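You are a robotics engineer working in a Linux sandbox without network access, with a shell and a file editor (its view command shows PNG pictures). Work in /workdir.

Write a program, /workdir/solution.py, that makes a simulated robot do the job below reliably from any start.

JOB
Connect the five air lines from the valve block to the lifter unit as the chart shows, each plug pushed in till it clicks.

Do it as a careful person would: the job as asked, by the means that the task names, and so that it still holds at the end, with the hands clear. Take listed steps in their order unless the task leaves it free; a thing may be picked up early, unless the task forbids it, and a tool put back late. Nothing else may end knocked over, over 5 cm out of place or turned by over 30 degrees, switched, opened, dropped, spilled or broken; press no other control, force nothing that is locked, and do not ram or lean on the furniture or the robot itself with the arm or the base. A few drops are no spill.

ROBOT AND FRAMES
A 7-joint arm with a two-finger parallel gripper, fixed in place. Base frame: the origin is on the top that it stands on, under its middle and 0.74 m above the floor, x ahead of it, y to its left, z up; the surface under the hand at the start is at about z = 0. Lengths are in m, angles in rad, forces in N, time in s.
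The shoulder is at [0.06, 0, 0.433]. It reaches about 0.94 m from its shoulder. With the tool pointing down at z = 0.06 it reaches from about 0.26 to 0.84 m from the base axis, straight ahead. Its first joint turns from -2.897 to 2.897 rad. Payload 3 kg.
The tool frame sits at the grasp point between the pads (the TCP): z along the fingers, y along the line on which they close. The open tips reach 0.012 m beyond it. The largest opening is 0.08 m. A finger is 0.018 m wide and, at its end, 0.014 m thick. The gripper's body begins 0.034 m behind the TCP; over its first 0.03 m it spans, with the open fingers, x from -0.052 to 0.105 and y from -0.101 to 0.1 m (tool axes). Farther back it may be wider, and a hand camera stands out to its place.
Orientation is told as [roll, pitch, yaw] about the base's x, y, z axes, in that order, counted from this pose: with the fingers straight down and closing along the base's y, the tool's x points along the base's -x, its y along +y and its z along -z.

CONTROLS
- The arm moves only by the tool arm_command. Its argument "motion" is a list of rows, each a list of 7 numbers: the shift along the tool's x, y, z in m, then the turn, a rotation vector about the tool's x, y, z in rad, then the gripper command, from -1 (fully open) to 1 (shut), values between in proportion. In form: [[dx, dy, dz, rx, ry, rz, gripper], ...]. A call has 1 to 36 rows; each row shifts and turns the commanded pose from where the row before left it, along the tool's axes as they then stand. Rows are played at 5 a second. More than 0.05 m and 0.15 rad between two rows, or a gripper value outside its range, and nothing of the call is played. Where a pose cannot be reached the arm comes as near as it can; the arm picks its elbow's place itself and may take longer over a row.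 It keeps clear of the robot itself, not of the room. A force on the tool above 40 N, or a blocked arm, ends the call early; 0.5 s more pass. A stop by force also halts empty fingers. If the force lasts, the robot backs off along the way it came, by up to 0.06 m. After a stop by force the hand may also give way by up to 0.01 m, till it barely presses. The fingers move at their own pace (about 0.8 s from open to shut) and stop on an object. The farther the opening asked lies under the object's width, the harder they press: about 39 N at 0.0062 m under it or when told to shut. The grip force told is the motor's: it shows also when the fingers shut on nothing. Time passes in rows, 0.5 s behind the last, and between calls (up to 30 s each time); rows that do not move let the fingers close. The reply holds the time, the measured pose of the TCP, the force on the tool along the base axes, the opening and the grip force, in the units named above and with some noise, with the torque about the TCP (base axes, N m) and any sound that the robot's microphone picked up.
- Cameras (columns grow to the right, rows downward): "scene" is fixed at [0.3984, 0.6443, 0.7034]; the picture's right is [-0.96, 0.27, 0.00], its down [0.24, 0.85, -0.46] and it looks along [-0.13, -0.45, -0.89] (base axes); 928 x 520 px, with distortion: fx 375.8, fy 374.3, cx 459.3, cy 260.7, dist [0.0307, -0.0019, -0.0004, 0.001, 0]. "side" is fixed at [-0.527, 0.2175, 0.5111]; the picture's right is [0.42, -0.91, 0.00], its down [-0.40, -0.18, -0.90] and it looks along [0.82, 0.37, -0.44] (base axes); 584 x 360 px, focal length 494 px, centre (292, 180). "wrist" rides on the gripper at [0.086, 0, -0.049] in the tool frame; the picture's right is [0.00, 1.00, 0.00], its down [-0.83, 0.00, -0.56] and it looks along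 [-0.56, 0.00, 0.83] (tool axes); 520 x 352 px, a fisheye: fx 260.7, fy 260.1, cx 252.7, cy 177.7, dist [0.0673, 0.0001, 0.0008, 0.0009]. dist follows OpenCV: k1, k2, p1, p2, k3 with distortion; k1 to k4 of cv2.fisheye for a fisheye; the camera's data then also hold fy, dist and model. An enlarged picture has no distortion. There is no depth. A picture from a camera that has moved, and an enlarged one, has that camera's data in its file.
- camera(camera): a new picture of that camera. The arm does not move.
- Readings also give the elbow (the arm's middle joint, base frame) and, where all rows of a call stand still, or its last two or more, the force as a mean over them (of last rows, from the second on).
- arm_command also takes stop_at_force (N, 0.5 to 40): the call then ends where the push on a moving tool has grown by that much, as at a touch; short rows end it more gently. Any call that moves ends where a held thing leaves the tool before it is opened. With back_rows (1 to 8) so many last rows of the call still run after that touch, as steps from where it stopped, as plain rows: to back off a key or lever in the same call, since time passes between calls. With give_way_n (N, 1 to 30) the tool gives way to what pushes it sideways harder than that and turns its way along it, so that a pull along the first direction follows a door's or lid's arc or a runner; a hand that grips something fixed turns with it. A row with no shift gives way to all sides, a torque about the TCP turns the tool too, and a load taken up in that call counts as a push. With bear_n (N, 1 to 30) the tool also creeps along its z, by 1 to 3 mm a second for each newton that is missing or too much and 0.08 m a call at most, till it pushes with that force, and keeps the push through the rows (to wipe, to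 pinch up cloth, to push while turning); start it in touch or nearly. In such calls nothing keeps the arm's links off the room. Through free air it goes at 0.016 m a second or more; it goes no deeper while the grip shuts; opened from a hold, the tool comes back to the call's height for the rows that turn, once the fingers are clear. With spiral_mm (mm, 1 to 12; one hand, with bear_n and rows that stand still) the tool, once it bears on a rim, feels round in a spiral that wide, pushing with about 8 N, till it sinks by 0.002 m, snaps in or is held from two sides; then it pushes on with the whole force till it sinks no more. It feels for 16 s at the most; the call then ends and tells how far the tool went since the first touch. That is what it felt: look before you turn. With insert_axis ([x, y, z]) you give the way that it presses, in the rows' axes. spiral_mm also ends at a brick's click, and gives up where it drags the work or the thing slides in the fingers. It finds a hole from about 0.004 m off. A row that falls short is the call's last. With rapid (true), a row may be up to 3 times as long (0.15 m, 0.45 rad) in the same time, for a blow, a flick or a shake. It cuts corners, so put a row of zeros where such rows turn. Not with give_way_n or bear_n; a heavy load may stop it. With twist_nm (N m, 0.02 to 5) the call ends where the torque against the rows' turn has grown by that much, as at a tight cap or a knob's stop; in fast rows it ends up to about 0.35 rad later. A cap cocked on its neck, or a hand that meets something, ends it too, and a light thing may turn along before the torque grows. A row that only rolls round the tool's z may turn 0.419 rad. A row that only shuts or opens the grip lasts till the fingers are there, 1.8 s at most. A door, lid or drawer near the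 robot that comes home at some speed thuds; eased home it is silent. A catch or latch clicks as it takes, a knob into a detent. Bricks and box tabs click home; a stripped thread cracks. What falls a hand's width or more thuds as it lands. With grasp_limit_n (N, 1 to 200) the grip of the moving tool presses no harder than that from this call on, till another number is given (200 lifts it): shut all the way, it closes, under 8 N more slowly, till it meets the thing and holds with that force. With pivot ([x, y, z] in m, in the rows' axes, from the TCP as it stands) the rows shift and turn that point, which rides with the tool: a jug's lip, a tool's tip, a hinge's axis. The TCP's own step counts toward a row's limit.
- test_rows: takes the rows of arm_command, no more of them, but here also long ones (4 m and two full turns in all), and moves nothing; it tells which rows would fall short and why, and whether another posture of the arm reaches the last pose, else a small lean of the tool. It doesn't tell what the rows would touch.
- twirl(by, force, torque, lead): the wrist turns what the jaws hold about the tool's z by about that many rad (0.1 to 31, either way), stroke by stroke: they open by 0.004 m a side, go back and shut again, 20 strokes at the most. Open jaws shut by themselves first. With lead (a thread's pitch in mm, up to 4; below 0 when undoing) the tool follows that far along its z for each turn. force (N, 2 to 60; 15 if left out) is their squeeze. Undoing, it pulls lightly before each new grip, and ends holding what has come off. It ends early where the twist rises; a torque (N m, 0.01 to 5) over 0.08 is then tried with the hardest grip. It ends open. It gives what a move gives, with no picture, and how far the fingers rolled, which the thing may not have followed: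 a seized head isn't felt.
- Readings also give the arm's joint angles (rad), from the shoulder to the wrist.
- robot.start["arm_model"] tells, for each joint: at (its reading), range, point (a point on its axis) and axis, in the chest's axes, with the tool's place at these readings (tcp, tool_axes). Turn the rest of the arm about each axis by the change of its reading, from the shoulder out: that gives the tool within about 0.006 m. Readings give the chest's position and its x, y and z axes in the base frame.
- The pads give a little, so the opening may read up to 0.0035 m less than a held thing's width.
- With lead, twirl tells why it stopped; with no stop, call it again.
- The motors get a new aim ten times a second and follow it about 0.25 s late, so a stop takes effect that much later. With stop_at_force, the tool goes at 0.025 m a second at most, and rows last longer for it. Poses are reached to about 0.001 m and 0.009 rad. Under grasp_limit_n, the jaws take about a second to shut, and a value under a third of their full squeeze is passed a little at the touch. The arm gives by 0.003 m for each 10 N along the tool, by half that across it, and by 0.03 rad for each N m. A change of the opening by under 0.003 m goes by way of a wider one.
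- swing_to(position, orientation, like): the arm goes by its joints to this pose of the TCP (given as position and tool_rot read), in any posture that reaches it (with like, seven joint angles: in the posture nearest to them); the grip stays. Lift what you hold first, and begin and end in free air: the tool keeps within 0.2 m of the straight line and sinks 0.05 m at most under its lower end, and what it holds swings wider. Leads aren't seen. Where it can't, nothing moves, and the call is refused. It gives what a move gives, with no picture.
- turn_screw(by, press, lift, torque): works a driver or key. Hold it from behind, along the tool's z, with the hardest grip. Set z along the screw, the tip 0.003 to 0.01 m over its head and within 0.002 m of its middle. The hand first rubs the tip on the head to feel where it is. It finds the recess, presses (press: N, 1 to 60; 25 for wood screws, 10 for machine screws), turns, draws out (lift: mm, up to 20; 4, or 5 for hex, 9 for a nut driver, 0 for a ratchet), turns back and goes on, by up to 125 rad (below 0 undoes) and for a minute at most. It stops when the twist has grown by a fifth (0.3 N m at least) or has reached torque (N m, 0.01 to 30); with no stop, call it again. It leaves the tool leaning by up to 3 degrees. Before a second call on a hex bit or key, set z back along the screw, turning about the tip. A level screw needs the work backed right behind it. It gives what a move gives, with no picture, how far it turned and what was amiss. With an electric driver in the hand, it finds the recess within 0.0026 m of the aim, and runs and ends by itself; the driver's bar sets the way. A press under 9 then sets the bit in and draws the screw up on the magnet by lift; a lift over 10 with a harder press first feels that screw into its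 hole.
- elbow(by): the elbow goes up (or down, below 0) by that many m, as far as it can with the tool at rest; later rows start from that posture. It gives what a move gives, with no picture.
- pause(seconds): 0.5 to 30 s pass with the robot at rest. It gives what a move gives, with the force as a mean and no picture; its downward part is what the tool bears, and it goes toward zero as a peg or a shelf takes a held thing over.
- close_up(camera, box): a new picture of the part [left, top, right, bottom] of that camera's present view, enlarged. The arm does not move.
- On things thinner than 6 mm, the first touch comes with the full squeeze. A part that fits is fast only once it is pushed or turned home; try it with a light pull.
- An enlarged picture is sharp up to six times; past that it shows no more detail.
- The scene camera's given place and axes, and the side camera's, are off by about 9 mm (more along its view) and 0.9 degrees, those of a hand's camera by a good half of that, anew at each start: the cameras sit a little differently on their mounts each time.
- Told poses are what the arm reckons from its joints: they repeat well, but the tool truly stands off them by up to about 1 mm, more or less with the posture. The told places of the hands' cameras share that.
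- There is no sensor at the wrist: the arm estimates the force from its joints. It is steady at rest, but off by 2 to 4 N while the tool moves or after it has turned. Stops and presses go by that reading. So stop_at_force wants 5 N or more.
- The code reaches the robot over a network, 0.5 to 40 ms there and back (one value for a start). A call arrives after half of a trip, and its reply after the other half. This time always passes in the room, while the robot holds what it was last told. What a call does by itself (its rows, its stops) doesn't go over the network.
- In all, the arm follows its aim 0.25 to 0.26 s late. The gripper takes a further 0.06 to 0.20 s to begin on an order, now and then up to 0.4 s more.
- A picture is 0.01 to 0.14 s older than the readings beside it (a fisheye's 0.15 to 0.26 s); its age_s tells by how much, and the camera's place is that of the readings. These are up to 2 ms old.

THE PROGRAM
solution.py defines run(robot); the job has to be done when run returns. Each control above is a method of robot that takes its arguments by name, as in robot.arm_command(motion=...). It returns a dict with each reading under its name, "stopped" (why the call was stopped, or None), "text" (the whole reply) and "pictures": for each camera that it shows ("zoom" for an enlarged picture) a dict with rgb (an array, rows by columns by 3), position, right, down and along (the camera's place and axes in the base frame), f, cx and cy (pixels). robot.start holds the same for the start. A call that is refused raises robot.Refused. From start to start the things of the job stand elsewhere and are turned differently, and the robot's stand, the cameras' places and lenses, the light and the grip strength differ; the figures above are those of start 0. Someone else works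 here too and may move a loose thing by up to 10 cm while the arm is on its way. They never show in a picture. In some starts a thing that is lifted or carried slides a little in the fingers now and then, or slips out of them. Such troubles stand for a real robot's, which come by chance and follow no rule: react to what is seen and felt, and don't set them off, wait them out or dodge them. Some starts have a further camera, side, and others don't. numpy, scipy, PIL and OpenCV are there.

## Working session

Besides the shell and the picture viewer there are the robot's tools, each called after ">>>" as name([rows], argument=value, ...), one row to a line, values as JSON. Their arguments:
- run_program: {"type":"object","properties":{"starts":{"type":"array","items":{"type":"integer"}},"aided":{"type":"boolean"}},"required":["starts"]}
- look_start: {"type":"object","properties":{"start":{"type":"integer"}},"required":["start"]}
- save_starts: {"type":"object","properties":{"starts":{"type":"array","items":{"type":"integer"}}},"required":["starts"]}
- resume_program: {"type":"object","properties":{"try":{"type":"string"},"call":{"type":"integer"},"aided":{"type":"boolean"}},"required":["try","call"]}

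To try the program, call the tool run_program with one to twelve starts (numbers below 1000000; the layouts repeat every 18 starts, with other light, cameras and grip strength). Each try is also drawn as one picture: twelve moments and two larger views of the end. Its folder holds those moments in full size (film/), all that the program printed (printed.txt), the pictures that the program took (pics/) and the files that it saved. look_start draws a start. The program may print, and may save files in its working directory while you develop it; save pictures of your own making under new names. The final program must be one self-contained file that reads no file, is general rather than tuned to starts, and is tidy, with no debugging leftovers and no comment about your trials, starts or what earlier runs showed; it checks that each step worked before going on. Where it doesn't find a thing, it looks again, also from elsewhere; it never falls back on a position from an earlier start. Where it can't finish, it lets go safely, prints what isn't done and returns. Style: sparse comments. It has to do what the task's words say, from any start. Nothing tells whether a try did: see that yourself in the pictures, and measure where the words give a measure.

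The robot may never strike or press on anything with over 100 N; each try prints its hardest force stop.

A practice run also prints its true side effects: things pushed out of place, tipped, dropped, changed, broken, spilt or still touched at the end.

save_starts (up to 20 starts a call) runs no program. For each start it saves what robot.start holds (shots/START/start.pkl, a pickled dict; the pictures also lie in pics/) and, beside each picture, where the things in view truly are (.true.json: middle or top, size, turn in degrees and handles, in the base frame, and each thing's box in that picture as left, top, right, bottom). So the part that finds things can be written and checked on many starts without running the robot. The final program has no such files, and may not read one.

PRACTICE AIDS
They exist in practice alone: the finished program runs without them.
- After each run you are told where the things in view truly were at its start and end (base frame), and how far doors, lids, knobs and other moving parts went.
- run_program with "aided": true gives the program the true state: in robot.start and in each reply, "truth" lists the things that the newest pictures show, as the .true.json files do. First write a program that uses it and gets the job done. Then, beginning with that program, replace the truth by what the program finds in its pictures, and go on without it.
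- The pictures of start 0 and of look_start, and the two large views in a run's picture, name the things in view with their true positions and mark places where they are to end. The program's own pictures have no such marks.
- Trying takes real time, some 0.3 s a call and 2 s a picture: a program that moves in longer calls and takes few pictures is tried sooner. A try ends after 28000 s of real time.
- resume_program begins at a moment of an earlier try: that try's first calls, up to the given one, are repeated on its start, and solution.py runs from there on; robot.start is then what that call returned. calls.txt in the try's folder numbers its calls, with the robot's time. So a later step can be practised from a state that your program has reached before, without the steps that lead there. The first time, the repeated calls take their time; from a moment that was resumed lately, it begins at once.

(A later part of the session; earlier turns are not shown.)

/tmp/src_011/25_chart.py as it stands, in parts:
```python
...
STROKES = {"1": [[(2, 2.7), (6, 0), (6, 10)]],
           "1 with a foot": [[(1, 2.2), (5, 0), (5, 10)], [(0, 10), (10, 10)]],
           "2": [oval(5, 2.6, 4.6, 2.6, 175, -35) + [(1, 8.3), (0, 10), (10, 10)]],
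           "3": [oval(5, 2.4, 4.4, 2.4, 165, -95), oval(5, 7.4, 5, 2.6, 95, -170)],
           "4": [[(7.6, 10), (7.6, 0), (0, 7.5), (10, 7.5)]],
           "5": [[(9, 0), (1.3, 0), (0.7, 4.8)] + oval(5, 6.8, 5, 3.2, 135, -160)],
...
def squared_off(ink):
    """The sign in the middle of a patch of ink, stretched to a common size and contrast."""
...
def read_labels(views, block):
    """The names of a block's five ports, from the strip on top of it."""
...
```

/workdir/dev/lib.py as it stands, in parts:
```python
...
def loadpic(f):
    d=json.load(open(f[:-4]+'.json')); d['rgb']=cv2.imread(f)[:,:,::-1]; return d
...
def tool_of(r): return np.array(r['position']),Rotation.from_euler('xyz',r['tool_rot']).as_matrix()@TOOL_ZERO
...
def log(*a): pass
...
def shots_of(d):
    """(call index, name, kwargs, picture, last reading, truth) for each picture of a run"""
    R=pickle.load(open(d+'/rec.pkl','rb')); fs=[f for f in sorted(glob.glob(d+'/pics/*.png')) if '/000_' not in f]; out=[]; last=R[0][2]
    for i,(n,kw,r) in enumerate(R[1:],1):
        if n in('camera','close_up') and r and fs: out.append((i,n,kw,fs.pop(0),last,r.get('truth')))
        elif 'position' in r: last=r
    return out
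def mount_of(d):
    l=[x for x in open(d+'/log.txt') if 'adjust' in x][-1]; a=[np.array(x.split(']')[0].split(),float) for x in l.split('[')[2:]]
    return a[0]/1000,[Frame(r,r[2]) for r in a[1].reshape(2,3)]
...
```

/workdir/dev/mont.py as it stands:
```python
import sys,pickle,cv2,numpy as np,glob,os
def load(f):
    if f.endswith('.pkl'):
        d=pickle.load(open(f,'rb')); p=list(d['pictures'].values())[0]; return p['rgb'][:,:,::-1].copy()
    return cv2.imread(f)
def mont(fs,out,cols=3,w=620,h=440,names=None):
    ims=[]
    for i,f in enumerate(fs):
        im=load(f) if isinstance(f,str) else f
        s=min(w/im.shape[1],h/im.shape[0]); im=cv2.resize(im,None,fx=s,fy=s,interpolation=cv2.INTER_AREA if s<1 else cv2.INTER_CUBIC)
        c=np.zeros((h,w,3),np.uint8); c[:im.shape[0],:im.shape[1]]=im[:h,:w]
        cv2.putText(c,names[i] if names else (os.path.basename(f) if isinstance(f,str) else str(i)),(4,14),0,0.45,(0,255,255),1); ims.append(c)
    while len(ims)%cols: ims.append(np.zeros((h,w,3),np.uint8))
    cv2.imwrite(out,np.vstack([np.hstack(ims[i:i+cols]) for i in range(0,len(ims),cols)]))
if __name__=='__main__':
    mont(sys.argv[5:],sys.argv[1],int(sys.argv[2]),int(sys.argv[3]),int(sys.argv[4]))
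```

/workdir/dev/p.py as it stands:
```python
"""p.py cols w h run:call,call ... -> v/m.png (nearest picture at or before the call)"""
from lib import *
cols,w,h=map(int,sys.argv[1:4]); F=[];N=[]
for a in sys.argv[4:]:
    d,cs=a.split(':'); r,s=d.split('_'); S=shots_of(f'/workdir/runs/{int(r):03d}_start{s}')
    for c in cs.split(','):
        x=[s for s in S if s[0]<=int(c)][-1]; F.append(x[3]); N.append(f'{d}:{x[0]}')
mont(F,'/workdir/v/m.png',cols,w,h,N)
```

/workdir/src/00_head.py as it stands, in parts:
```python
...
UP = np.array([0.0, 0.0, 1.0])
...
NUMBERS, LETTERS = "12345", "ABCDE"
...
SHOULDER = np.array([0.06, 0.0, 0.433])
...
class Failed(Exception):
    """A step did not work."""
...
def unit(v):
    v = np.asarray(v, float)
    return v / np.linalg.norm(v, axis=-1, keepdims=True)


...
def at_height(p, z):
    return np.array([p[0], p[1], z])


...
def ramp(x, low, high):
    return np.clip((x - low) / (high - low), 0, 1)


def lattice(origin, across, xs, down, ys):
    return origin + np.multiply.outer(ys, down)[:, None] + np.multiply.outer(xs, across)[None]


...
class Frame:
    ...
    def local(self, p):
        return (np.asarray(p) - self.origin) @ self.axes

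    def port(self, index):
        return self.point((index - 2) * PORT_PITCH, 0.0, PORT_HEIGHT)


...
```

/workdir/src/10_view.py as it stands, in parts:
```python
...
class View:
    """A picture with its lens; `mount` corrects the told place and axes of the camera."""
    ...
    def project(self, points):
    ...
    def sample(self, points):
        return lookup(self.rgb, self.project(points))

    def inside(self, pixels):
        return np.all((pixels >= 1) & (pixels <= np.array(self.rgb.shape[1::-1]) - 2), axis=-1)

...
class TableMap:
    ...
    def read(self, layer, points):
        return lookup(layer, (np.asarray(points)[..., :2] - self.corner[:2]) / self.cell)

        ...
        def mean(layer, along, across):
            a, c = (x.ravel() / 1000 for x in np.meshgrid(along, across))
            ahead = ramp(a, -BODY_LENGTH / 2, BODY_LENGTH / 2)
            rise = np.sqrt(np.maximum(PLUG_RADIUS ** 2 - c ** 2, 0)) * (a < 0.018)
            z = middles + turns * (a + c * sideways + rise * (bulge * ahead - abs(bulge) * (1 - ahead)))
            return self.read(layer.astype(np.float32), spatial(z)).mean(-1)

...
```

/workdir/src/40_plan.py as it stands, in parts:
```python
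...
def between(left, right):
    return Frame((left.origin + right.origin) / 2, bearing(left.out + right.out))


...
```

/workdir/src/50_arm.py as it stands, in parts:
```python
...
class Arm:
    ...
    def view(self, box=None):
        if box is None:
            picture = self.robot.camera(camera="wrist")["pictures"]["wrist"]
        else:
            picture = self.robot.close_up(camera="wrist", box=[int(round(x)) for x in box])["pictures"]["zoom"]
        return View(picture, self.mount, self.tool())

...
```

>>> run_program(starts=[12,13,14,15,16,7], aided=true)

```text
start 12: the program ran to its end; ended at 20 s after 20 calls; force stops 0; side effects: none; picture: runs/014_start12/film.png
truly, at the start (base frame, m): red air line middle [0.362, 0.369, 0.003]; red plug middle [0.477, 0.334, 0.008], turned -121.0 degrees; red plug middle [0.446, 0.283, 0.008], turned -121.0 degrees; blue air line middle [0.252, 0.36, 0.005]; blue plug middle [0.344, 0.284, 0.008], turned -144.0 degrees; blue plug middle [0.297, 0.248, 0.007], turned -147.0 degrees; yellow air line middle [0.59, 0.566, 0.003]; yellow plug middle [0.647, 0.46, 0.008], turned -166.0 degrees; yellow plug middle [0.589, 0.446, 0.008], turned -166.0 degrees; black air line middle [0.297, 0.277, 0.003]; black plug middle [0.394, 0.206, 0.008], turned -141.0 degrees; black plug middle [0.347, 0.169, 0.008], turned -141.0 degrees; green air line middle [0.478, 0.505, 0.003]; green plug middle [0.547, 0.408, 0.008], turned -159.0 degrees; green plug middle [0.491, 0.386, 0.008], turned -159.0 degrees
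truly, at the end (base frame, m): red air line middle [0.362, 0.369, 0.003]; red plug middle [0.477, 0.334, 0.008], turned -121.0 degrees; red plug middle [0.446, 0.283, 0.008], turned -121.0 degrees; blue air line middle [0.252, 0.36, 0.005]; blue plug middle [0.344, 0.284, 0.008], turned -144.0 degrees; blue plug middle [0.297, 0.248, 0.007], turned -147.0 degrees; yellow air line middle [0.59, 0.566, 0.003]; yellow plug middle [0.647, 0.46, 0.008], turned -166.0 degrees; yellow plug middle [0.589, 0.446, 0.008], turned -166.0 degrees; black air line middle [0.297, 0.277, 0.003]; black plug middle [0.394, 0.206, 0.008], turned -141.0 degrees; black plug middle [0.347, 0.169, 0.008], turned -141.0 degrees; green air line middle [0.478, 0.505, 0.003]; green plug middle [0.547, 0.408, 0.008], turned -159.0 degrees; green plug middle [0.491, 0.386, 0.008], turned -159.0 degrees

start 13: the program ran to its end; ended at 22 s after 20 calls; force stops 0; side effects: none; picture: runs/014_start13/film.png
truly, at the start (base frame, m): red air line middle [0.361, 0.473, 0.003]; red plug middle [0.474, 0.434, 0.008], turned -124.0 degrees; red plug middle [0.441, 0.384, 0.008], turned -124.0 degrees; blue air line middle [0.205, 0.21, 0.003]; blue plug middle [0.318, 0.168, 0.008], turned -124.0 degrees; blue plug middle [0.284, 0.119, 0.008], turned -124.0 degrees; yellow air line middle [0.555, 0.514, 0.003]; yellow plug middle [0.675, 0.51, 0.008], turned -107.0 degrees; yellow plug middle [0.658, 0.452, 0.008], turned -107.0 degrees; black air line middle [0.399, 0.349, 0.003]; black plug middle [0.48, 0.255, 0.008], turned -164.0 degrees; black plug middle [0.422, 0.238, 0.008], turned -164.0 degrees; green air line middle [0.444, 0.422, 0.006]; green plug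 middle [0.542, 0.354, 0.008], turned -141.0 degrees; green plug middle [0.495, 0.316, 0.008], turned -141.0 degrees
truly, at the end (base frame, m): red air line middle [0.361, 0.473, 0.003]; red plug middle [0.474, 0.434, 0.008], turned -124.0 degrees; red plug middle [0.441, 0.384, 0.008], turned -124.0 degrees; blue air line middle [0.205, 0.21, 0.003]; blue plug middle [0.318, 0.168, 0.008], turned -124.0 degrees; blue plug middle [0.284, 0.119, 0.008], turned -124.0 degrees; yellow air line middle [0.555, 0.514, 0.003]; yellow plug middle [0.675, 0.51, 0.008], turned -107.0 degrees; yellow plug middle [0.658, 0.452, 0.008], turned -107.0 degrees; black air line middle [0.399, 0.349, 0.003]; black plug middle [0.48, 0.255, 0.008], turned -164.0 degrees; black plug middle [0.422, 0.238, 0.008], turned -164.0 degrees; green air line middle [0.444, 0.422, 0.006]; green plug middle [0.542, 0.354, 0.008], turned -141.0 degrees; green plug middle [0.495, 0.316, 0.008], turned -141.0 degrees

start 14: the program crashed; ended at 29 s after 25 calls; force stops 0; side effects: none; picture: runs/014_start14/film.png
truly, at the start (base frame, m): red air line middle [0.485, 0.402, 0.003]; red plug middle [0.53, 0.291, 0.008], turned -172.0 degrees; red plug middle [0.471, 0.283, 0.008], turned -172.0 degrees; blue air line middle [0.275, 0.386, 0.003]; blue plug middle [0.277, 0.264, 0.008], turned 171.0 degrees; blue plug middle [0.221, 0.282, 0.008], turned 166.0 degrees; yellow air line middle [0.734, 0.331, 0.003]; yellow plug middle [0.819, 0.247, 0.008], turned -149.0 degrees; yellow plug middle [0.767, 0.216, 0.008], turned -149.0 degrees; black air line middle [0.345, 0.409, 0.005]; black plug middle [0.39, 0.291, 0.007], turned -169.0 degrees; black plug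 middle [0.324, 0.296, 0.007], turned -176.0 degrees; green air line middle [0.576, 0.423, 0.003]; green plug middle [0.636, 0.319, 0.008], turned -165.0 degrees; green plug middle [0.578, 0.303, 0.008], turned -165.0 degrees; air line chart middle [0.503, -0.022, 0.133], turned -177.0 degrees
truly, at the end (base frame, m): red air line middle [0.485, 0.402, 0.003]; red plug middle [0.53, 0.291, 0.008], turned -172.0 degrees; red plug middle [0.471, 0.283, 0.008], turned -172.0 degrees; blue air line middle [0.275, 0.386, 0.003]; blue plug middle [0.277, 0.264, 0.008], turned 171.0 degrees; blue plug middle [0.221, 0.282, 0.008], turned 166.0 degrees; yellow air line middle [0.734, 0.331, 0.003]; yellow plug middle [0.819, 0.247, 0.008], turned -149.0 degrees; yellow plug middle [0.767, 0.216, 0.008], turned -149.0 degrees; black air line middle [0.345, 0.409, 0.005]; black plug middle [0.39, 0.291, 0.007], turned -169.0 degrees; black plug middle [0.324, 0.296, 0.007], turned -176.0 degrees; green air line middle [0.576, 0.423, 0.003]; green plug middle [0.636, 0.319, 0.008], turned -165.0 degrees; green plug middle [0.578, 0.303, 0.008], turned -165.0 degrees; air line chart middle [0.503, -0.022, 0.133], turned -177.0 degrees
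solution.py:55: RuntimeWarning: invalid value encountered in divide
  return v / np.linalg.norm(v, axis=-1, keepdims=True)
Traceback (most recent call last):
  File "solution.py", line 1474, in wrapped
    inner(Spy(robot))
    ~~~~~^^^^^^^^^^^^
  File "solution.py", line 1483, in run
    job = Job(robot); job.survey(); job.overview()
                      ~~~~~~~~~~^^
  File "solution.py", line 1146, in survey
    blocks, names = find_blocks(self.arm, find_lines(self.arm))
                    ~~~~~~~~~~~^^^^^^^^^^^^^^^^^^^^^^^^^^^^^^^^
  File "solution.py", line 1119, in find_blocks
    names = [read_labels(views, block) for block in blocks]
             ~~~~~~~~~~~^^^^^^^^^^^^^^
  File "solution.py", line 581, in read_labels
    readings.append(read_signs(patches, alphabet))
                    ~~~~~~~~~~^^^^^^^^^^^^^^^^^^^
  File "solution.py", line 507, in read_signs
    rows, signs = linear_sum_assignment(-likeness)
                  ~~~~~~~~~~~~~~~~~~~~~^^^^^^^^^^^
ValueError: matrix contains invalid numeric entries

start 15: the program crashed; ended at 40 s after 35 calls; force stops 0; side effects: none; picture: runs/014_start15/film.png
truly, at the start (base frame, m): red air line middle [0.459, 0.356, 0.003]; red plug middle [0.52, 0.253, 0.008], turned -164.0 degrees; red plug middle [0.463, 0.236, 0.008], turned -164.0 degrees; blue air line middle [0.322, 0.45, 0.003]; blue plug middle [0.386, 0.348, 0.008], turned -162.0 degrees; blue plug middle [0.329, 0.33, 0.008], turned -162.0 degrees; yellow air line middle [0.735, 0.326, 0.003]; yellow plug middle [0.768, 0.211, 0.008], turned -179.0 degrees; yellow plug middle [0.709, 0.209, 0.008], turned -179.0 degrees; black air line middle [0.379, 0.328, 0.003]; black plug middle [0.42, 0.216, 0.008],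 turned -174.0 degrees; black plug middle [0.361, 0.21, 0.008], turned -174.0 degrees; green air line middle [0.661, 0.399, 0.003]; green plug middle [0.692, 0.283, 0.008], turned -180.0 degrees; green plug middle [0.632, 0.283, 0.008], turned -180.0 degrees
truly, at the end (base frame, m): red air line middle [0.459, 0.356, 0.003]; red plug middle [0.52, 0.253, 0.008], turned -164.0 degrees; red plug middle [0.463, 0.236, 0.008], turned -164.0 degrees; blue air line middle [0.322, 0.45, 0.003]; blue plug middle [0.386, 0.348, 0.008], turned -162.0 degrees; blue plug middle [0.329, 0.33, 0.008], turned -162.0 degrees; yellow air line middle [0.735, 0.326, 0.003]; yellow plug middle [0.768, 0.211, 0.008], turned -179.0 degrees; yellow plug middle [0.709, 0.209, 0.008], turned -179.0 degrees; black air line middle [0.379, 0.328, 0.003]; black plug middle [0.42, 0.216, 0.008], turned -174.0 degrees; black plug middle [0.361, 0.21, 0.008], turned -174.0 degrees; green air line middle [0.661, 0.399, 0.003]; green plug middle [0.692, 0.283, 0.008], turned -180.0 degrees; green plug middle [0.632, 0.283, 0.008], turned -180.0 degrees; air line chart middle [0.435, -0.057, 0.133], turned 173.0 degrees
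Traceback (most recent call last):
  File "solution.py", line 1474, in wrapped
    inner(Spy(robot))
    ~~~~~^^^^^^^^^^^^
  File "solution.py", line 1483, in run
    job = Job(robot); job.survey(); job.overview()
                      ~~~~~~~~~~^^
  File "solution.py", line 1146, in survey
    blocks, names = find_blocks(self.arm, find_lines(self.arm))
                    ~~~~~~~~~~~^^^^^^^^^^^^^^^^^^^^^^^^^^^^^^^^
  File "solution.py", line 1124, in find_blocks
    raise Failed("the valve block and the lifter unit are not in sight")
<run_path>.Failed: the valve block and the lifter unit are not in sight

start 16: the program ran to its end; ended at 21 s after 20 calls; force stops 0; side effects: none; picture: runs/014_start16/film.png
truly, at the start (base frame, m): red air line middle [0.553, 0.324, 0.003]; red plug middle [0.593, 0.21, 0.008], turned -175.0 degrees; red plug middle [0.533, 0.205, 0.008], turned -175.0 degrees; blue air line middle [0.372, 0.353, 0.003]; blue plug middle [0.394, 0.236, 0.008], turned 176.0 degrees; blue plug middle [0.335, 0.24, 0.008], turned 176.0 degrees; yellow air line middle [0.732, 0.297, 0.003]; yellow plug middle [0.781, 0.188, 0.008], turned -171.0 degrees; yellow plug middle [0.722, 0.178, 0.008], turned -171.0 degrees; black air line middle [0.482, 0.225, 0.003]; black plug middle [0.489, 0.106, 0.008], turned 169.0 degrees; black plug middle [0.43, 0.117, 0.008], turned 169.0 degrees; green air line middle [0.655, 0.221, 0.003]; green plug middle [0.681, 0.104, 0.008], turned 178.0 degrees; green plug middle [0.621, 0.106, 0.008], turned 178.0 degrees; air line chart middle [0.517, -0.205, 0.133], turned 177.0 degrees
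truly, at the end (base frame, m): red air line middle [0.553, 0.324, 0.003]; red plug middle [0.593, 0.21, 0.008], turned -175.0 degrees; red plug middle [0.533, 0.205, 0.008], turned -175.0 degrees; blue air line middle [0.372, 0.353, 0.003]; blue plug middle [0.394, 0.236, 0.008], turned 176.0 degrees; blue plug middle [0.335, 0.24, 0.008], turned 176.0 degrees; yellow air line middle [0.732, 0.297, 0.003]; yellow plug middle [0.781, 0.188, 0.008], turned -171.0 degrees; yellow plug middle [0.722, 0.178, 0.008], turned -171.0 degrees; black air line middle [0.482, 0.225, 0.003]; black plug middle [0.489, 0.106, 0.008], turned 169.0 degrees; black plug middle [0.43, 0.117, 0.008], turned 169.0 degrees; green air line middle [0.655, 0.221, 0.003]; green plug middle [0.681, 0.104, 0.008], turned 178.0 degrees; green plug middle [0.621, 0.106, 0.008], turned 178.0 degrees

start 7: the program ran to its end; ended at 25 s after 24 calls; force stops 0; side effects: none; picture: runs/014_start7/film.png
truly, at the start (base frame, m): red air line middle [0.436, 0.312, 0.003]; red plug middle [0.52, 0.225, 0.008], turned -150.0 degrees; red plug middle [0.468, 0.196, 0.008], turned -150.0 degrees; blue air line middle [0.315, 0.294, 0.003]; blue plug middle [0.323, 0.169, 0.008], turned 156.0 degrees; blue plug middle [0.268, 0.193, 0.008], turned 156.0 degrees; yellow air line middle [0.769, 0.212, 0.003]; yellow plug middle [0.837, 0.113, 0.008], turned -160.0 degrees; yellow plug middle [0.781, 0.093, 0.008], turned -160.0 degrees; black air line middle [0.382, 0.366, 0.004]; black plug middle [0.411, 0.25, 0.007], turned -179.0 degrees; black plug middle [0.353, 0.25, 0.008], turned 180.0 degrees; green air line middle [0.57, 0.335, 0.003]; green plug middle [0.651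, 0.246, 0.008], turned -153.0 degrees; green plug middle [0.597, 0.218, 0.008], turned -153.0 degrees
truly, at the end (base frame, m): red air line middle [0.436, 0.312, 0.003]; red plug middle [0.52, 0.225, 0.008], turned -150.0 degrees; red plug middle [0.468, 0.196, 0.008], turned -150.0 degrees; blue air line middle [0.315, 0.294, 0.003]; blue plug middle [0.323, 0.169, 0.008], turned 156.0 degrees; blue plug middle [0.268, 0.193, 0.008], turned 156.0 degrees; yellow air line middle [0.769, 0.212, 0.003]; yellow plug middle [0.837, 0.113, 0.008], turned -160.0 degrees; yellow plug middle [0.781, 0.093, 0.008], turned -160.0 degrees; black air line middle [0.382, 0.366, 0.004]; black plug middle [0.411, 0.25, 0.007], turned -179.0 degrees; black plug middle [0.353, 0.25, 0.008], turned 180.0 degrees; green air line middle [0.57, 0.335, 0.003]; green plug middle [0.651, 0.246, 0.008], turned -153.0 degrees; green plug middle [0.597, 0.218, 0.008], turned -153.0 degrees; air line chart middle [0.471, -0.129, 0.133], turned 180.0 degrees
```

```bash
cd /workdir; cat src/20_ports.py; sed -n 1,40p src/25_chart.py; sed -n '/^def read_labels/,$p' src/25_chart.py; cut -c1-220 runs/014_start14/log.txt | head -12; cut -c1-220 runs/014_start15/log.txt | head -14; cd dev; python p.py 5 280 280 14_14:3,5,6,8,10,12,14,17 14_15:3,5,6,8,10,12,14
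```

```text
# ---------------------------------------------------------------- ports

def blueness(rgb):
    return (rgb[..., 2] - rgb[..., 0]) / (rgb.sum(-1) + 60)


def blue_spots(view):
    """Places at port height that are bluer than everything around them."""
    steps = np.arange(-0.55, 0.55, 0.0015)
    points = lattice(at_height(view.at, PORT_HEIGHT), level(0), steps, level(np.pi / 2), steps)
    pixels = view.project(points)
    blue = cv2.GaussianBlur(blueness(lookup(view.rgb, pixels)), (0, 0), 3.4)
    ring = cv2.circle(np.zeros((27, 27), np.uint8), (13, 13), 13, 1)
    lead = (blue - cv2.dilate(blue, ring)) * view.inside(pixels) * (blue == cv2.dilate(blue, disc(8)))
    best = np.argsort(-lead.ravel())[:20]
    return list(points.reshape(-1, 3)[best[lead.ravel()[best] > 0.012]])


def rows_of_ports(views):
    """Frames of the rows of five evenly spaced ports that the views show."""
    places, rows = [place for view in views for place in blue_spots(view)], []
    for a, b in combinations(places, 2):
        if abs(gap(a, b) / (4 * PORT_PITCH) - 1) > 0.12 or any(gap((a + b) / 2, r.origin) < 0.15 for r in rows):
            continue
        if sum(any(gap(a + (b - a) * k / 4, p) < 0.008 for p in places) for k in (1, 2, 3)) >= 2:
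            out = np.cross(b - a, UP)
            row = Frame((a + b) / 2, bearing(out * np.sign(out @ (views[0].at - a))))
            if all(any(sight_port(view, row, i) for view in views) for i in range(5)):
                rows.append(row)
    return rows


def sight_port(view, block, index, reach=0.008):
    """Where a port shows on its block's supposed face, and how large; None where it is not seen."""
    cell = 0.0002
    steps = np.arange(-round((BRASS_RADIUS + reach) / cell), round((BRASS_RADIUS + reach) / cell) + 1) * cell
    middle = block.port(index)
    if not view.inside(view.project(middle + np.outer([-1, 1], block.right + UP) * BRASS_RADIUS)).all():
        return None
    rgb = view.sample(lattice(middle, block.right, steps, UP, steps))
    blue = cv2.GaussianBlur(rgb[..., 2] - rgb[..., 0], (0, 0), 1.0)
    inner = steps[abs(steps) <= BRASS_RADIUS]
    radius = np.hypot(*np.meshgrid(inner, inner))
    pattern = np.select([radius < HOLE_RADIUS, radius < RING_RADIUS, radius < BRASS_RADIUS], [0, 1, -1], -0.25)
    match = cv2.matchTemplate(blue, pattern.astype(np.float32), cv2.TM_CCOEFF_NORMED)
    _, best, _, corner = cv2.minMaxLoc(match)
    if best < 0.62:
        return None
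    centre = np.array(corner) + (len(inner) - 1) / 2
    angles = np.linspace(0, 2 * np.pi, 72, endpoint=False)
    spokes = np.column_stack([np.cos(angles), np.sin(angles)])
    radii = np.arange(-8, 8.1, 0.5) + RING_RADIUS / cell
    fall = np.maximum(-np.diff(lookup(blue, centre + spokes[:, None] * radii[:, None]), axis=1), 0) ** 3 + 1e-9
    edge = fall @ (radii[1:] - 0.25) / fall.sum(1)
    fit = least_squares(lambda x: spokes @ x[:2] + x[2] - edge, [0, 0, radii.mean()], loss="cauchy", f_scale=0.5)
    u, z = (centre + fit.x[:2]) * cell + steps[0]
    return middle + u * block.right + z * UP, fit.x[2] * cell / RING_RADIUS


def adjust(views, blocks, mount, reach):
    """Fit the blocks' frames and the hand camera's mount to all ports that the views show."""
    sightings = []
    for view in views:
        view.remount(mount)
        for b, block in enumerate(blocks):
            for index in range(5):
                seen = sight_port(view, block, index, reach)
                if seen:
                    sightings.append((*view.told, unit(seen[0] - view.at) @ view.axes, 5 * b + index))
    if len({s[3] for s in sightings}) < 5 * len(blocks):
        raise Failed("not all ports are in sight")
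    eyes, axes, rays, which = (np.array(column) for column in zip(*sightings))

    def frames(x):
        return [Frame(row, row[2]) for row in x[6:].reshape(-1, 3)]

    def misses(x):
        ports = np.array([block.port(i) for block in frames(x) for i in range(5)])[which]
        offsets = np.einsum("nij,ni->nj", axes, ports - eyes) - x[:3]
        errors = np.cross(offsets, Rotation.from_rotvec(x[3:6]).apply(rays))
        return np.r_[errors.ravel() / 0.0007, x[:3] / 0.006, x[3:6] / 0.012]

    start = np.r_[mount, np.ravel([[*b.origin[:2], b.heading] for b in blocks])]
    fit = least_squares(misses, start, loss="soft_l1", x_scale=0.001)
    log("adjust", len(sightings), "rms mm", np.sqrt(np.mean(fit.fun[:-6] ** 2) * 3) * 0.7, "mount", fit.x[:6] * 1000, fit.x[6:])
    return frames(fit.x), fit.x[:6]


# ---------------------------------------------------------------- the chart

def oval(x, y, wide, high, first, last):
    angles = np.radians(np.linspace(first, last, 14))
    return list(zip(x + wide * np.cos(angles), y - high * np.sin(angles)))


# Strokes of the signs in a box 10 wide and 10 high, y downward.
STROKES = {"1": [[(2, 2.7), (6, 0), (6, 10)]],
           "1 with a foot": [[(1, 2.2), (5, 0), (5, 10)], [(0, 10), (10, 10)]],
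           "2": [oval(5, 2.6, 4.6, 2.6, 175, -35) + [(1, 8.3), (0, 10), (10, 10)]],
           "3": [oval(5, 2.4, 4.4, 2.4, 165, -95), oval(5, 7.4, 5, 2.6, 95, -170)],
           "4": [[(7.6, 10), (7.6, 0), (0, 7.5), (10, 7.5)]],
           "5": [[(9, 0), (1.3, 0), (0.7, 4.8)] + oval(5, 6.8, 5, 3.2, 135, -160)],
           "A": [[(0, 10), (5, 0), (10, 10)], [(1.6, 7), (8.4, 7)]],
           "B": [[(0, 0)] + oval(6, 2.4, 3.3, 2.4, 90, -90) + [(0, 4.8)] + oval(6.3, 7.4, 3.7, 2.6, 90, -90)
                 + [(0, 10), (0, 0)]],
           "C": [oval(5.4, 5, 5.4, 5, 35, 328)],
           "D": [[(0, 0)] + oval(4.5, 5, 5.5, 5, 90, -90) + [(0, 10), (0, 0)]],
           "E": [[(10, 0), (0, 0), (0, 10), (10, 10)], [(0, 4.9), (9, 4.9)]]}


def squared_off(ink):
    """The sign in the middle of a patch of ink, stretched to a common size and contrast."""
    blots = cv2.connectedComponentsWithStats((ink > 0.5).astype(np.uint8))[2][1:]
    blots = blots[(blots[:, 2] < 0.85 * ink.shape[1]) & (blots[:, 3] < ink.shape[0])]
    if not len(blots):
        raise Failed("a sign is hidden")
    x, y, wide, high, _ = blots[blots[:, 4].argmax()]
    sign = cv2.resize(ink[y:y + high, x:x + wide], (24, 32), interpolation=cv2.INTER_AREA)
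    sign = cv2.GaussianBlur(sign, (0, 0), 1.2).ravel()
    return unit(sign - sign.mean())


def read_signs(patches, alphabet):
    """Which sign of the alphabet each of five dark-on-light patches shows, and the worst likeness."""
    inks = [squared_off(ramp(p, np.percentile(p, 80), np.percentile(p, 4) - 1).astype(np.float32)) for p in patches]
    likeness = np.full((len(patches), len(alphabet)), -1.0)
    for name in (name for name in STROKES if name[0] in alphabet):
        strokes = [np.int32(np.array(stroke) * (6, 10) + 30) for stroke in STROKES[name]]
def read_labels(views, block):
    """The names of a block's five ports, from the strip on top of it."""
    readings = []
    for view, alphabet in product(views, (NUMBERS, LETTERS)):
        patches = [view.sample(lattice(at_height(block.port(i), BLOCK_TOP), block.right, np.linspace(-0.016, 0.016, 70),
                                       block.out, np.linspace(-0.0195, 0.0, 60))).mean(-1) for i in range(5)]
        with suppress(Failed):
            readings.append(read_signs(patches, alphabet))
    names, likeness = max(readings, key=lambda reading: reading[1], default=(None, 0))
    log("labels", sorted([("".join(n), round(float(l), 2)) for n, l in readings], key=lambda r: -r[1])[:5])
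    if likeness < 0.5:
        raise Failed("the ports' labels are not legible")
    return names


[6 7s] adjust 10 rms mm 0.04201 mount [ 0.005  5.29  -3.57  -3.937 -2.252 -2.955] [0.641 0.196 1.573 0.371 0.196 1.574]
[14 16s] adjust 24 rms mm 0.1374 mount [ -3.929  -2.125 -13.736  -2.115  -4.968  -3.137] [0.633 0.208 1.573 0.364 0.208 1.573]
[14 16s] adjust 30 rms mm 0.192 mount [ -2.903  -1.953 -13.525  -2.133  -6.176  -1.647] [0.634 0.208 1.57  0.364 0.208 1.572]
[14 16s] labels [('12345', 0.41), ('12345', 0.37), ('ECDAB', 0.09), ('CEBAD', -0.05)]
[17 19s] adjust 11 rms mm 0.03442 mount [ 0.001  5.07  -3.475 -6.763 -1.43  -1.855] [0.637 0.194 1.574 0.367 0.193 1.575]
[25 28s] adjust 21 rms mm 0.1175 mount [ -1.783  -0.294 -12.935   0.098  -4.267  -0.29 ] [0.636 0.206 1.57  0.366 0.207 1.571]
[25 28s] adjust 31 rms mm 0.1265 mount [ -3.307  -1.863 -13.701  -3.167  -5.251  -0.528] [0.634 0.208 1.57  0.364 0.207 1.571]
[25 28s] Traceback (most recent call last):
  File "solution.py", line 1474, in wrapped
    inner(Spy(robot))
    ~~~~~^^^^^^^^^^^^
  File "solution.py", line 1483, in run
[6 7s] adjust 10 rms mm 0.04209 mount [-0.01   5.277 -3.576 -6.322  1.08   1.417] [0.635 0.151 1.565 0.365 0.152 1.567]
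[14 17s] adjust 30 rms mm 0.1309 mount [-1.83   5.57  -7.601  3.003  4.783  0.432] [0.634 0.156 1.57  0.364 0.156 1.571]
[14 17s] adjust 30 rms mm 0.1312 mount [-1.832  5.57  -7.604  2.997  4.769  0.452] [0.634 0.156 1.57  0.364 0.156 1.571]
[14 17s] labels [('51342', 0.07), ('32145', 0.04), ('ECBAD', -0.03), ('CBDAE', -0.3)]
[17 19s] adjust 11 rms mm 0.07888 mount [-0.011  5.292 -3.557 -6.538  2.63   3.491] [0.634 0.15  1.567 0.364 0.151 1.567]
[18 21s]    > out of reach, approached as far as the arm can: row 1
[26 30s] adjust 31 rms mm 0.1908 mount [-1.084  5.57  -7.872  2.495  3.174  0.282] [0.634 0.156 1.57  0.364 0.156 1.571]
[26 30s] adjust 31 rms mm 0.1909 mount [-1.086  5.576 -7.88   2.509  3.166  0.296] [0.634 0.156 1.569 0.364 0.156 1.571]
[26 30s] labels [('12345', 0.12), ('32145', 0.02), ('ECBAD', -0.05), ('BEDAC', -0.28)]
[35 40s] Traceback (most recent call last):
  File "solution.py", line 1474, in wrapped
    inner(Spy(robot))
    ~~~~~^^^^^^^^^^^^
  File "solution.py", line 1483, in run
```

View /workdir/v/m.png

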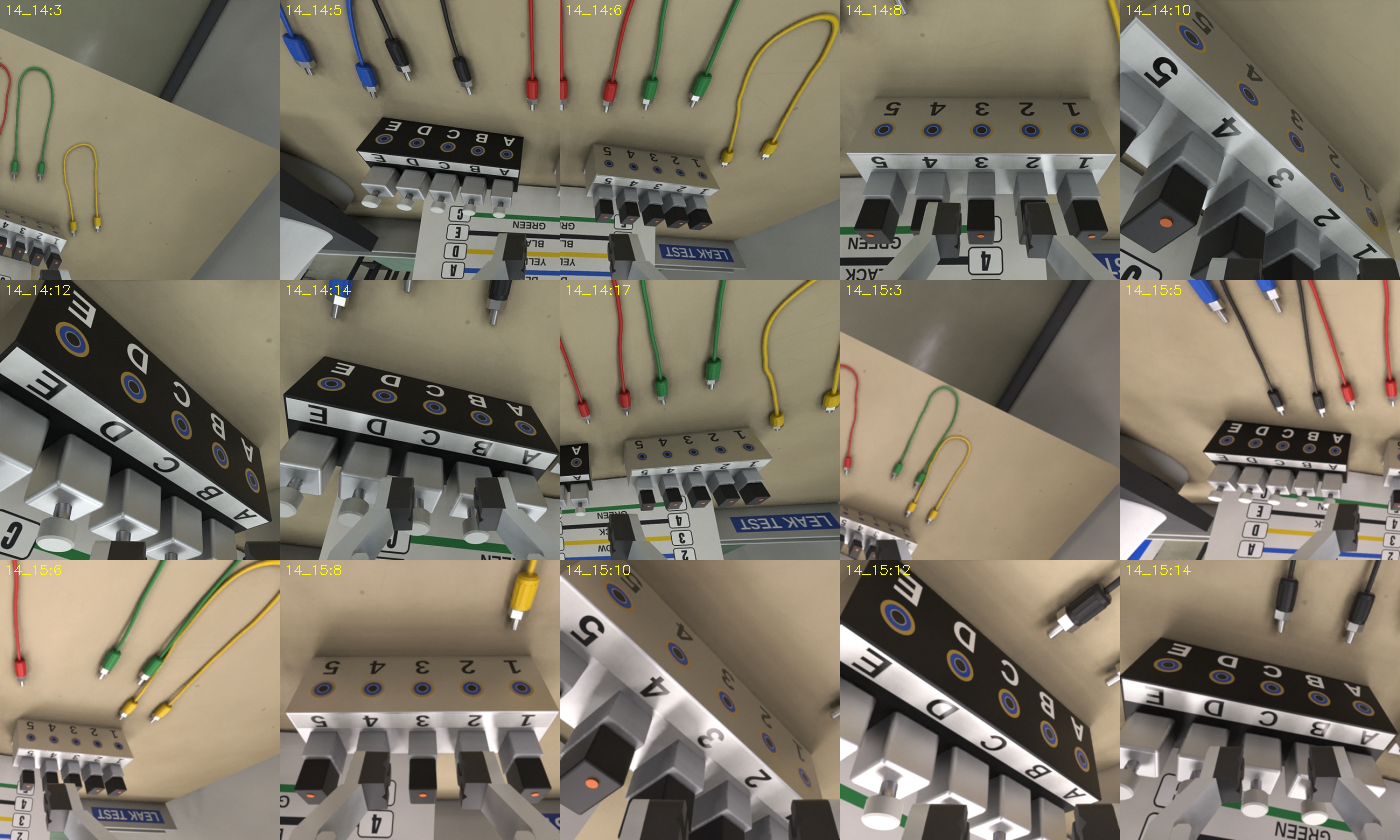

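```bash
cd /workdir; sed -n 35,110p src/25_chart.py; cd dev; cat > t11.py <<'E'
from lib import *
ims=[];N=[]
for d in ['014_start14','014_start15','014_start12','012_start0','012_start11','012_start4']:
    d='/workdir/runs/'+d; M,B=mount_of(d); S=[s for s in shots_of(d) if s[0]<=16]
    V=[View(loadpic(s[3]),M,tool_of(s[4])) for s in S]
    for b in B:
        v=min((v for v in V if v.inside(v.project(np.array([b.port(0),b.port(4)]))).all()),key=lambda v:-unit(v.at-b.port(2))@b.out)
        ims.append(v.sample(lattice(b.origin,b.right,np.arange(-0.1,0.1,0.0004),UP,np.arange(0.04,0,-0.0004))).astype(np.uint8)[:,:,::-1].copy()); N.append('')
mont(ims,'../v/m.png',2,500,100,N)
E
python t11.py
```

```text
def read_signs(patches, alphabet):
    """Which sign of the alphabet each of five dark-on-light patches shows, and the worst likeness."""
    inks = [squared_off(ramp(p, np.percentile(p, 80), np.percentile(p, 4) - 1).astype(np.float32)) for p in patches]
    likeness = np.full((len(patches), len(alphabet)), -1.0)
    for name in (name for name in STROKES if name[0] in alphabet):
        strokes = [np.int32(np.array(stroke) * (6, 10) + 30) for stroke in STROKES[name]]
        drawn = squared_off(cv2.polylines(np.zeros((160, 130), np.float32), strokes, False, 1, 18))
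        column = alphabet.index(name[0])
        likeness[:, column] = np.maximum(likeness[:, column], np.array(inks) @ drawn)
    rows, signs = linear_sum_assignment(-likeness)
    return [alphabet[k] for k in signs], likeness[rows, signs].min()


def straight_bars(mask):
    """The two ends of each long, straight strip in a mask."""
    count, labels, boxes, _ = cv2.connectedComponentsWithStats((mask > 0.4).astype(np.uint8))
    bars = []
    for label in (k for k in range(1, count) if boxes[k, 4] > 40):
        pixels = np.argwhere(labels == label)[:, ::-1]
        middle = pixels.mean(0)
        _, (long, short), (way, _) = np.linalg.svd(pixels - middle, full_matrices=False)
        along = (pixels - middle) @ way
        if long > 14 * short and np.ptp(along) > 45:
            bars.append(middle + np.outer([along.min(), along.max()], way))
    return bars


def chart_bars(view):
    """Left and right ends of the chart's four coloured bars, from the top one down."""
    def rightward(bar):
        return bar if np.cross(view.ray(bar[0]), view.ray(bar[1]))[2] < 0 else bar[::-1]

    def mismatch(bars):
        ends = np.array(bars)
        spans = ends[:, 1] - ends[:, 0]
        return (np.ptp(spans, axis=0).sum() + 0.5 * np.ptp(ends.mean(1), axis=0).sum()) / np.linalg.norm(spans.mean(0))

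    found = {colour: [rightward(bar) for bar in straight_bars(mask)] for colour, mask in hues(view.rgb).items()}
    bars = min(product(*found.values()), key=mismatch, default=None)
    if bars is None or mismatch(bars) > 1.2:
        raise Failed("the chart is not in sight")
    return dict(sorted(zip(found, bars), key=lambda item: -view.ray(item[1].mean(0))[2]))


def read_chart(view):
    """For each colour, the number at the left end of its bar and the letter at the right end."""
    bars, grey = chart_bars(view), view.rgb.mean(-1)
    ends = np.concatenate(list(bars.values()))

    def patch(sheet, xs, ys):
        return lookup(grey, cv2.perspectiveTransform(np.stack(np.meshgrid(xs, ys), -1), sheet))

    layouts = []
    for black in range(5):
        places = np.array([(x, row) for row in range(5) if row != black for x in (0.0, 1.0)])
        sheet, _ = cv2.findHomography(places, ends)
        if sheet is not None:
            bar, paper = patch(sheet, np.linspace(0.05, 0.95, 30), [black, black + 0.22])
            miss = abs(cv2.perspectiveTransform(ends[None], np.linalg.inv(sheet)) - places).max()
            layouts.append((np.percentile(bar, 90) / np.median(paper) + 2 * miss, black, sheet))
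    flaw, black, sheet = min(layouts, default=(1, 0, None))
    if flaw > 0.8:
        raise Failed("the chart's black bar is not in sight")
    colours = list(bars)
    colours.insert(black, "black")
    columns = []
    for x, alphabet in ((-0.085, NUMBERS), (1.085, LETTERS)):
        patches = [patch(sheet, x + np.linspace(-0.07, 0.07, 70), row + np.linspace(-0.37, 0.37, 70)) for row in range(5)]
        signs, likeness = read_signs(patches, alphabet)
        log("signs", signs, likeness, flaw)
        if likeness < 0.5:
            raise Failed("the chart is not legible")
        columns.append(signs)
    return dict(zip(colours, zip(*columns)))
```

View /workdir/v/m.png

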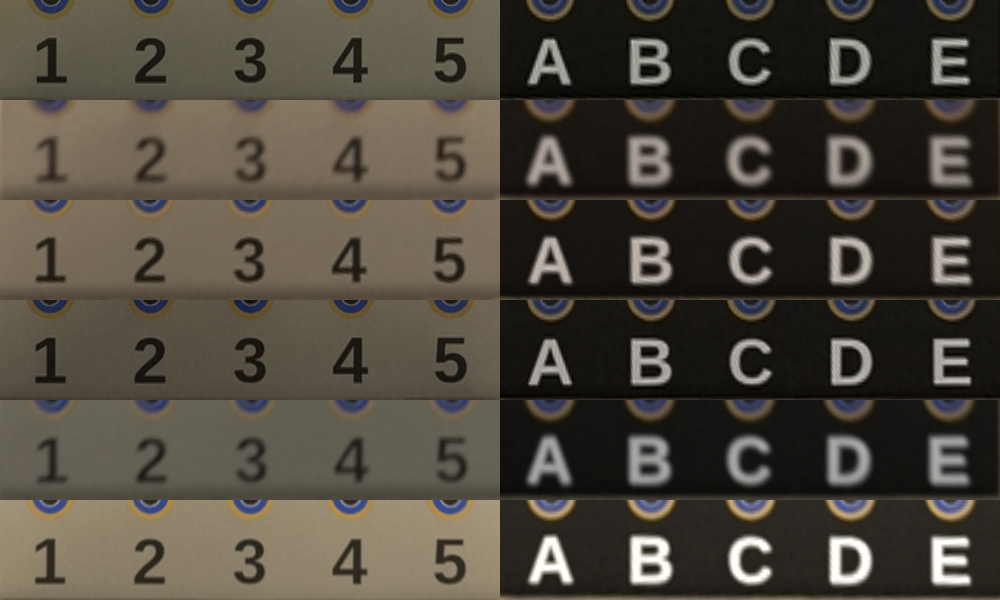

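```bash
cd /workdir; python - <<'E'
import re
p='src/25_chart.py'; s=open(p).read()
a=s.index('def squared_off'); b=s.index('def straight_bars')
s=s[:a]+'''def squared_off(ink):
    """The sign in the middle of a patch of ink, stretched to a common size and contrast."""
    blots = cv2.connectedComponentsWithStats((ink > 0.5).astype(np.uint8))[2][1:]
    blots = blots[(blots[:, 2] < 0.85 * ink.shape[1]) & (blots[:, 3] < ink.shape[0])]
    x, y, wide, high, _ = blots[blots[:, 4].argmax()] if len(blots) else (0, 0, 1, 1, 1)
    sign = cv2.resize(ink[y:y + high, x:x + wide], (24, 32), interpolation=cv2.INTER_AREA)
    sign = cv2.GaussianBlur(sign, (0, 0), 1.2).ravel()
    return (sign - sign.mean()) / (np.linalg.norm(sign - sign.mean()) + 0.01)


def likenesses(patches, alphabet):
    """How much each dark-on-light patch (rows) looks like each sign of the alphabet (columns)."""
    inks = [squared_off(ramp(p, np.percentile(p, 80), np.percentile(p, 4) - 1).astype(np.float32)) for p in patches]
    likeness = np.full((len(patches), len(alphabet)), -1.0)
    for name in (name for name in STROKES if name[0] in alphabet):
        strokes = [np.int32(np.array(stroke) * (6, 10) + 30) for stroke in STROKES[name]]
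        drawn = squared_off(cv2.polylines(np.zeros((160, 130), np.float32), strokes, False, 1, 18))
        column = alphabet.index(name[0])
        likeness[:, column] = np.maximum(likeness[:, column], np.array(inks) @ drawn)
    return likeness


def read_signs(likeness, alphabet):
    rows, signs = linear_sum_assignment(-likeness)
    log("signs", "".join(alphabet[k] for k in signs), likeness[rows, signs].min(), (likeness[rows, signs] - np.sort(likeness)[:, -2]).min())
    if likeness[rows, signs].min() < 0.5:
        raise Failed("the signs are not legible")
    return [alphabet[k] for k in signs]


'''+s[b:]
s=s.replace('''        signs, likeness = read_signs(patches, alphabet)
        log("signs", signs, likeness, flaw)
        if likeness < 0.5:
            raise Failed("the chart is not legible")
        columns.append(signs)
''','''        columns.append(read_signs(likenesses(patches, alphabet), alphabet))
''')
a=s.index('def read_labels')
s=s[:a]+'''def read_labels(views, block):
    """The names of a block's five ports, which are written under them, dark or light."""
    spots = [lattice(at_height(block.port(i), 0), block.right, np.linspace(-0.016, 0.016, 70),
                     UP, np.linspace(0.03, 0.003, 60)) for i in range(5)]
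    looks = [shade * view.sample(np.array(spots)).mean(-1) for view in views for shade in (1, -1)]
    pooled = {signs: np.max([likenesses(look, signs) for look in looks], axis=0) for signs in (NUMBERS, LETTERS)}
    alphabet = max(pooled, key=lambda signs: pooled[signs].max(1).sum())
    return read_signs(pooled[alphabet], alphabet)


'''
open(p,'w').write(s)
E
cd dev; cat > t11.py <<'E'
from lib import *
import lib
out=[]
lib.log=lambda *a: out.append(' '.join(f'{x:.2f}' if isinstance(x,float) else str(x) for x in a[1:]))
BL={}
for d in sorted(glob.glob('/workdir/runs/01[04]_start*')+glob.glob('/workdir/runs/00[89]_start*')):
    try: M,B=mount_of(d)
    except Exception as e: print(d,'x'); continue
    S=[s for s in shots_of(d) if s[0]<=16]; out.clear(); t=time.time()
    V=[View(loadpic(s[3]),M,tool_of(s[4])) for s in S][2:8]
    for b in B:
        try: read_labels(V,b)
        except Failed: out.append('FAIL')
    f=between(*B); BL[int(d.split('start')[1])]=[(*b.origin[:2],b.heading) for b in B]
    print(d[-11:],out,f'{time.time()-t:.1f}s',np.degrees(f.heading).round(),f.local(SHOULDER)[:2])
pickle.dump(BL,open('blocks.pkl','wb'))
E
python t11.py
```

```text
008_start10 ['12345 0.88 0.28', 'ABCDE 0.95 0.29'] 0.2s 135.0 [ 0.458 -0.145]
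008_start11 ['12345 0.88 0.29', 'ABCDE 0.89 0.30'] 0.2s 90.0 [ 0.438 -0.207]
008_start17 ['12345 0.89 0.40', 'ABCDE 0.95 0.28'] 0.2s 90.0 [ 0.493 -0.202]
/008_start9 ['12345 0.86 0.37', 'ABCDE 0.91 0.29'] 0.2s 90.0 [ 0.441 -0.206]
/009_start0 ['12345 0.88 0.17', 'ABCDE 0.94 0.29'] 0.2s 135.0 [ 0.459 -0.143]
009_start11 ['12345 0.87 0.29', 'ABCDE 0.86 0.28'] 0.2s 90.0 [ 0.439 -0.206]
/010_start1 ['12345 0.87 0.43', 'ABCDE 0.95 0.29'] 0.2s 90.0 [ 0.492 -0.102]
/010_start2 ['12345 0.86 0.14', 'ABCDE 0.96 0.28'] 0.2s 90.0 [ 0.441 -0.154]
/010_start3 ['12345 0.87 0.07', 'ABCDE 0.96 0.28'] 0.2s 90.0 [ 0.492 -0.105]
/010_start4 ['12345 0.86 0.38', 'ABCDE 0.93 0.29'] 0.2s 135.0 [ 0.456 -0.149]
/010_start5 ['12345 0.87 0.33', 'ABCDE 0.95 0.29'] 0.3s 90.0 [ 0.489 -0.103]
/workdir/runs/010_start6 x
/010_start8 ['12345 0.87 0.27', 'ABCDE 0.95 0.29'] 0.3s 90.0 [ 0.49  -0.156]
/010_start9 ['12345 0.88 0.40', 'ABCDE 0.95 0.29'] 0.2s 90.0 [ 0.44  -0.208]
014_start12 ['12345 0.88 0.31', 'ABCDE 0.95 0.29'] 0.2s 135.0 [0.508 0.152]
014_start13 ['12345 0.88 0.16', 'ABCDE 0.95 0.30'] 0.2s 135.0 [0.505 0.153]
014_start14 ['12345 0.87 0.11', 'ABCDE 0.95 0.29'] 0.2s 90.0 [ 0.439 -0.208]
014_start15 ['12345 0.88 0.25', 'ABCDE 0.96 0.29'] 0.2s 90.0 [ 0.439 -0.156]
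014_start16 ['12345 0.88 0.17', 'ABCDE 0.95 0.28'] 0.2s 90.0 [ 0.49  -0.053]
/014_start7 ['12345 0.88 0.31', 'ABCDE 0.95 0.30'] 0.2s 90.0 [ 0.441 -0.105]
```

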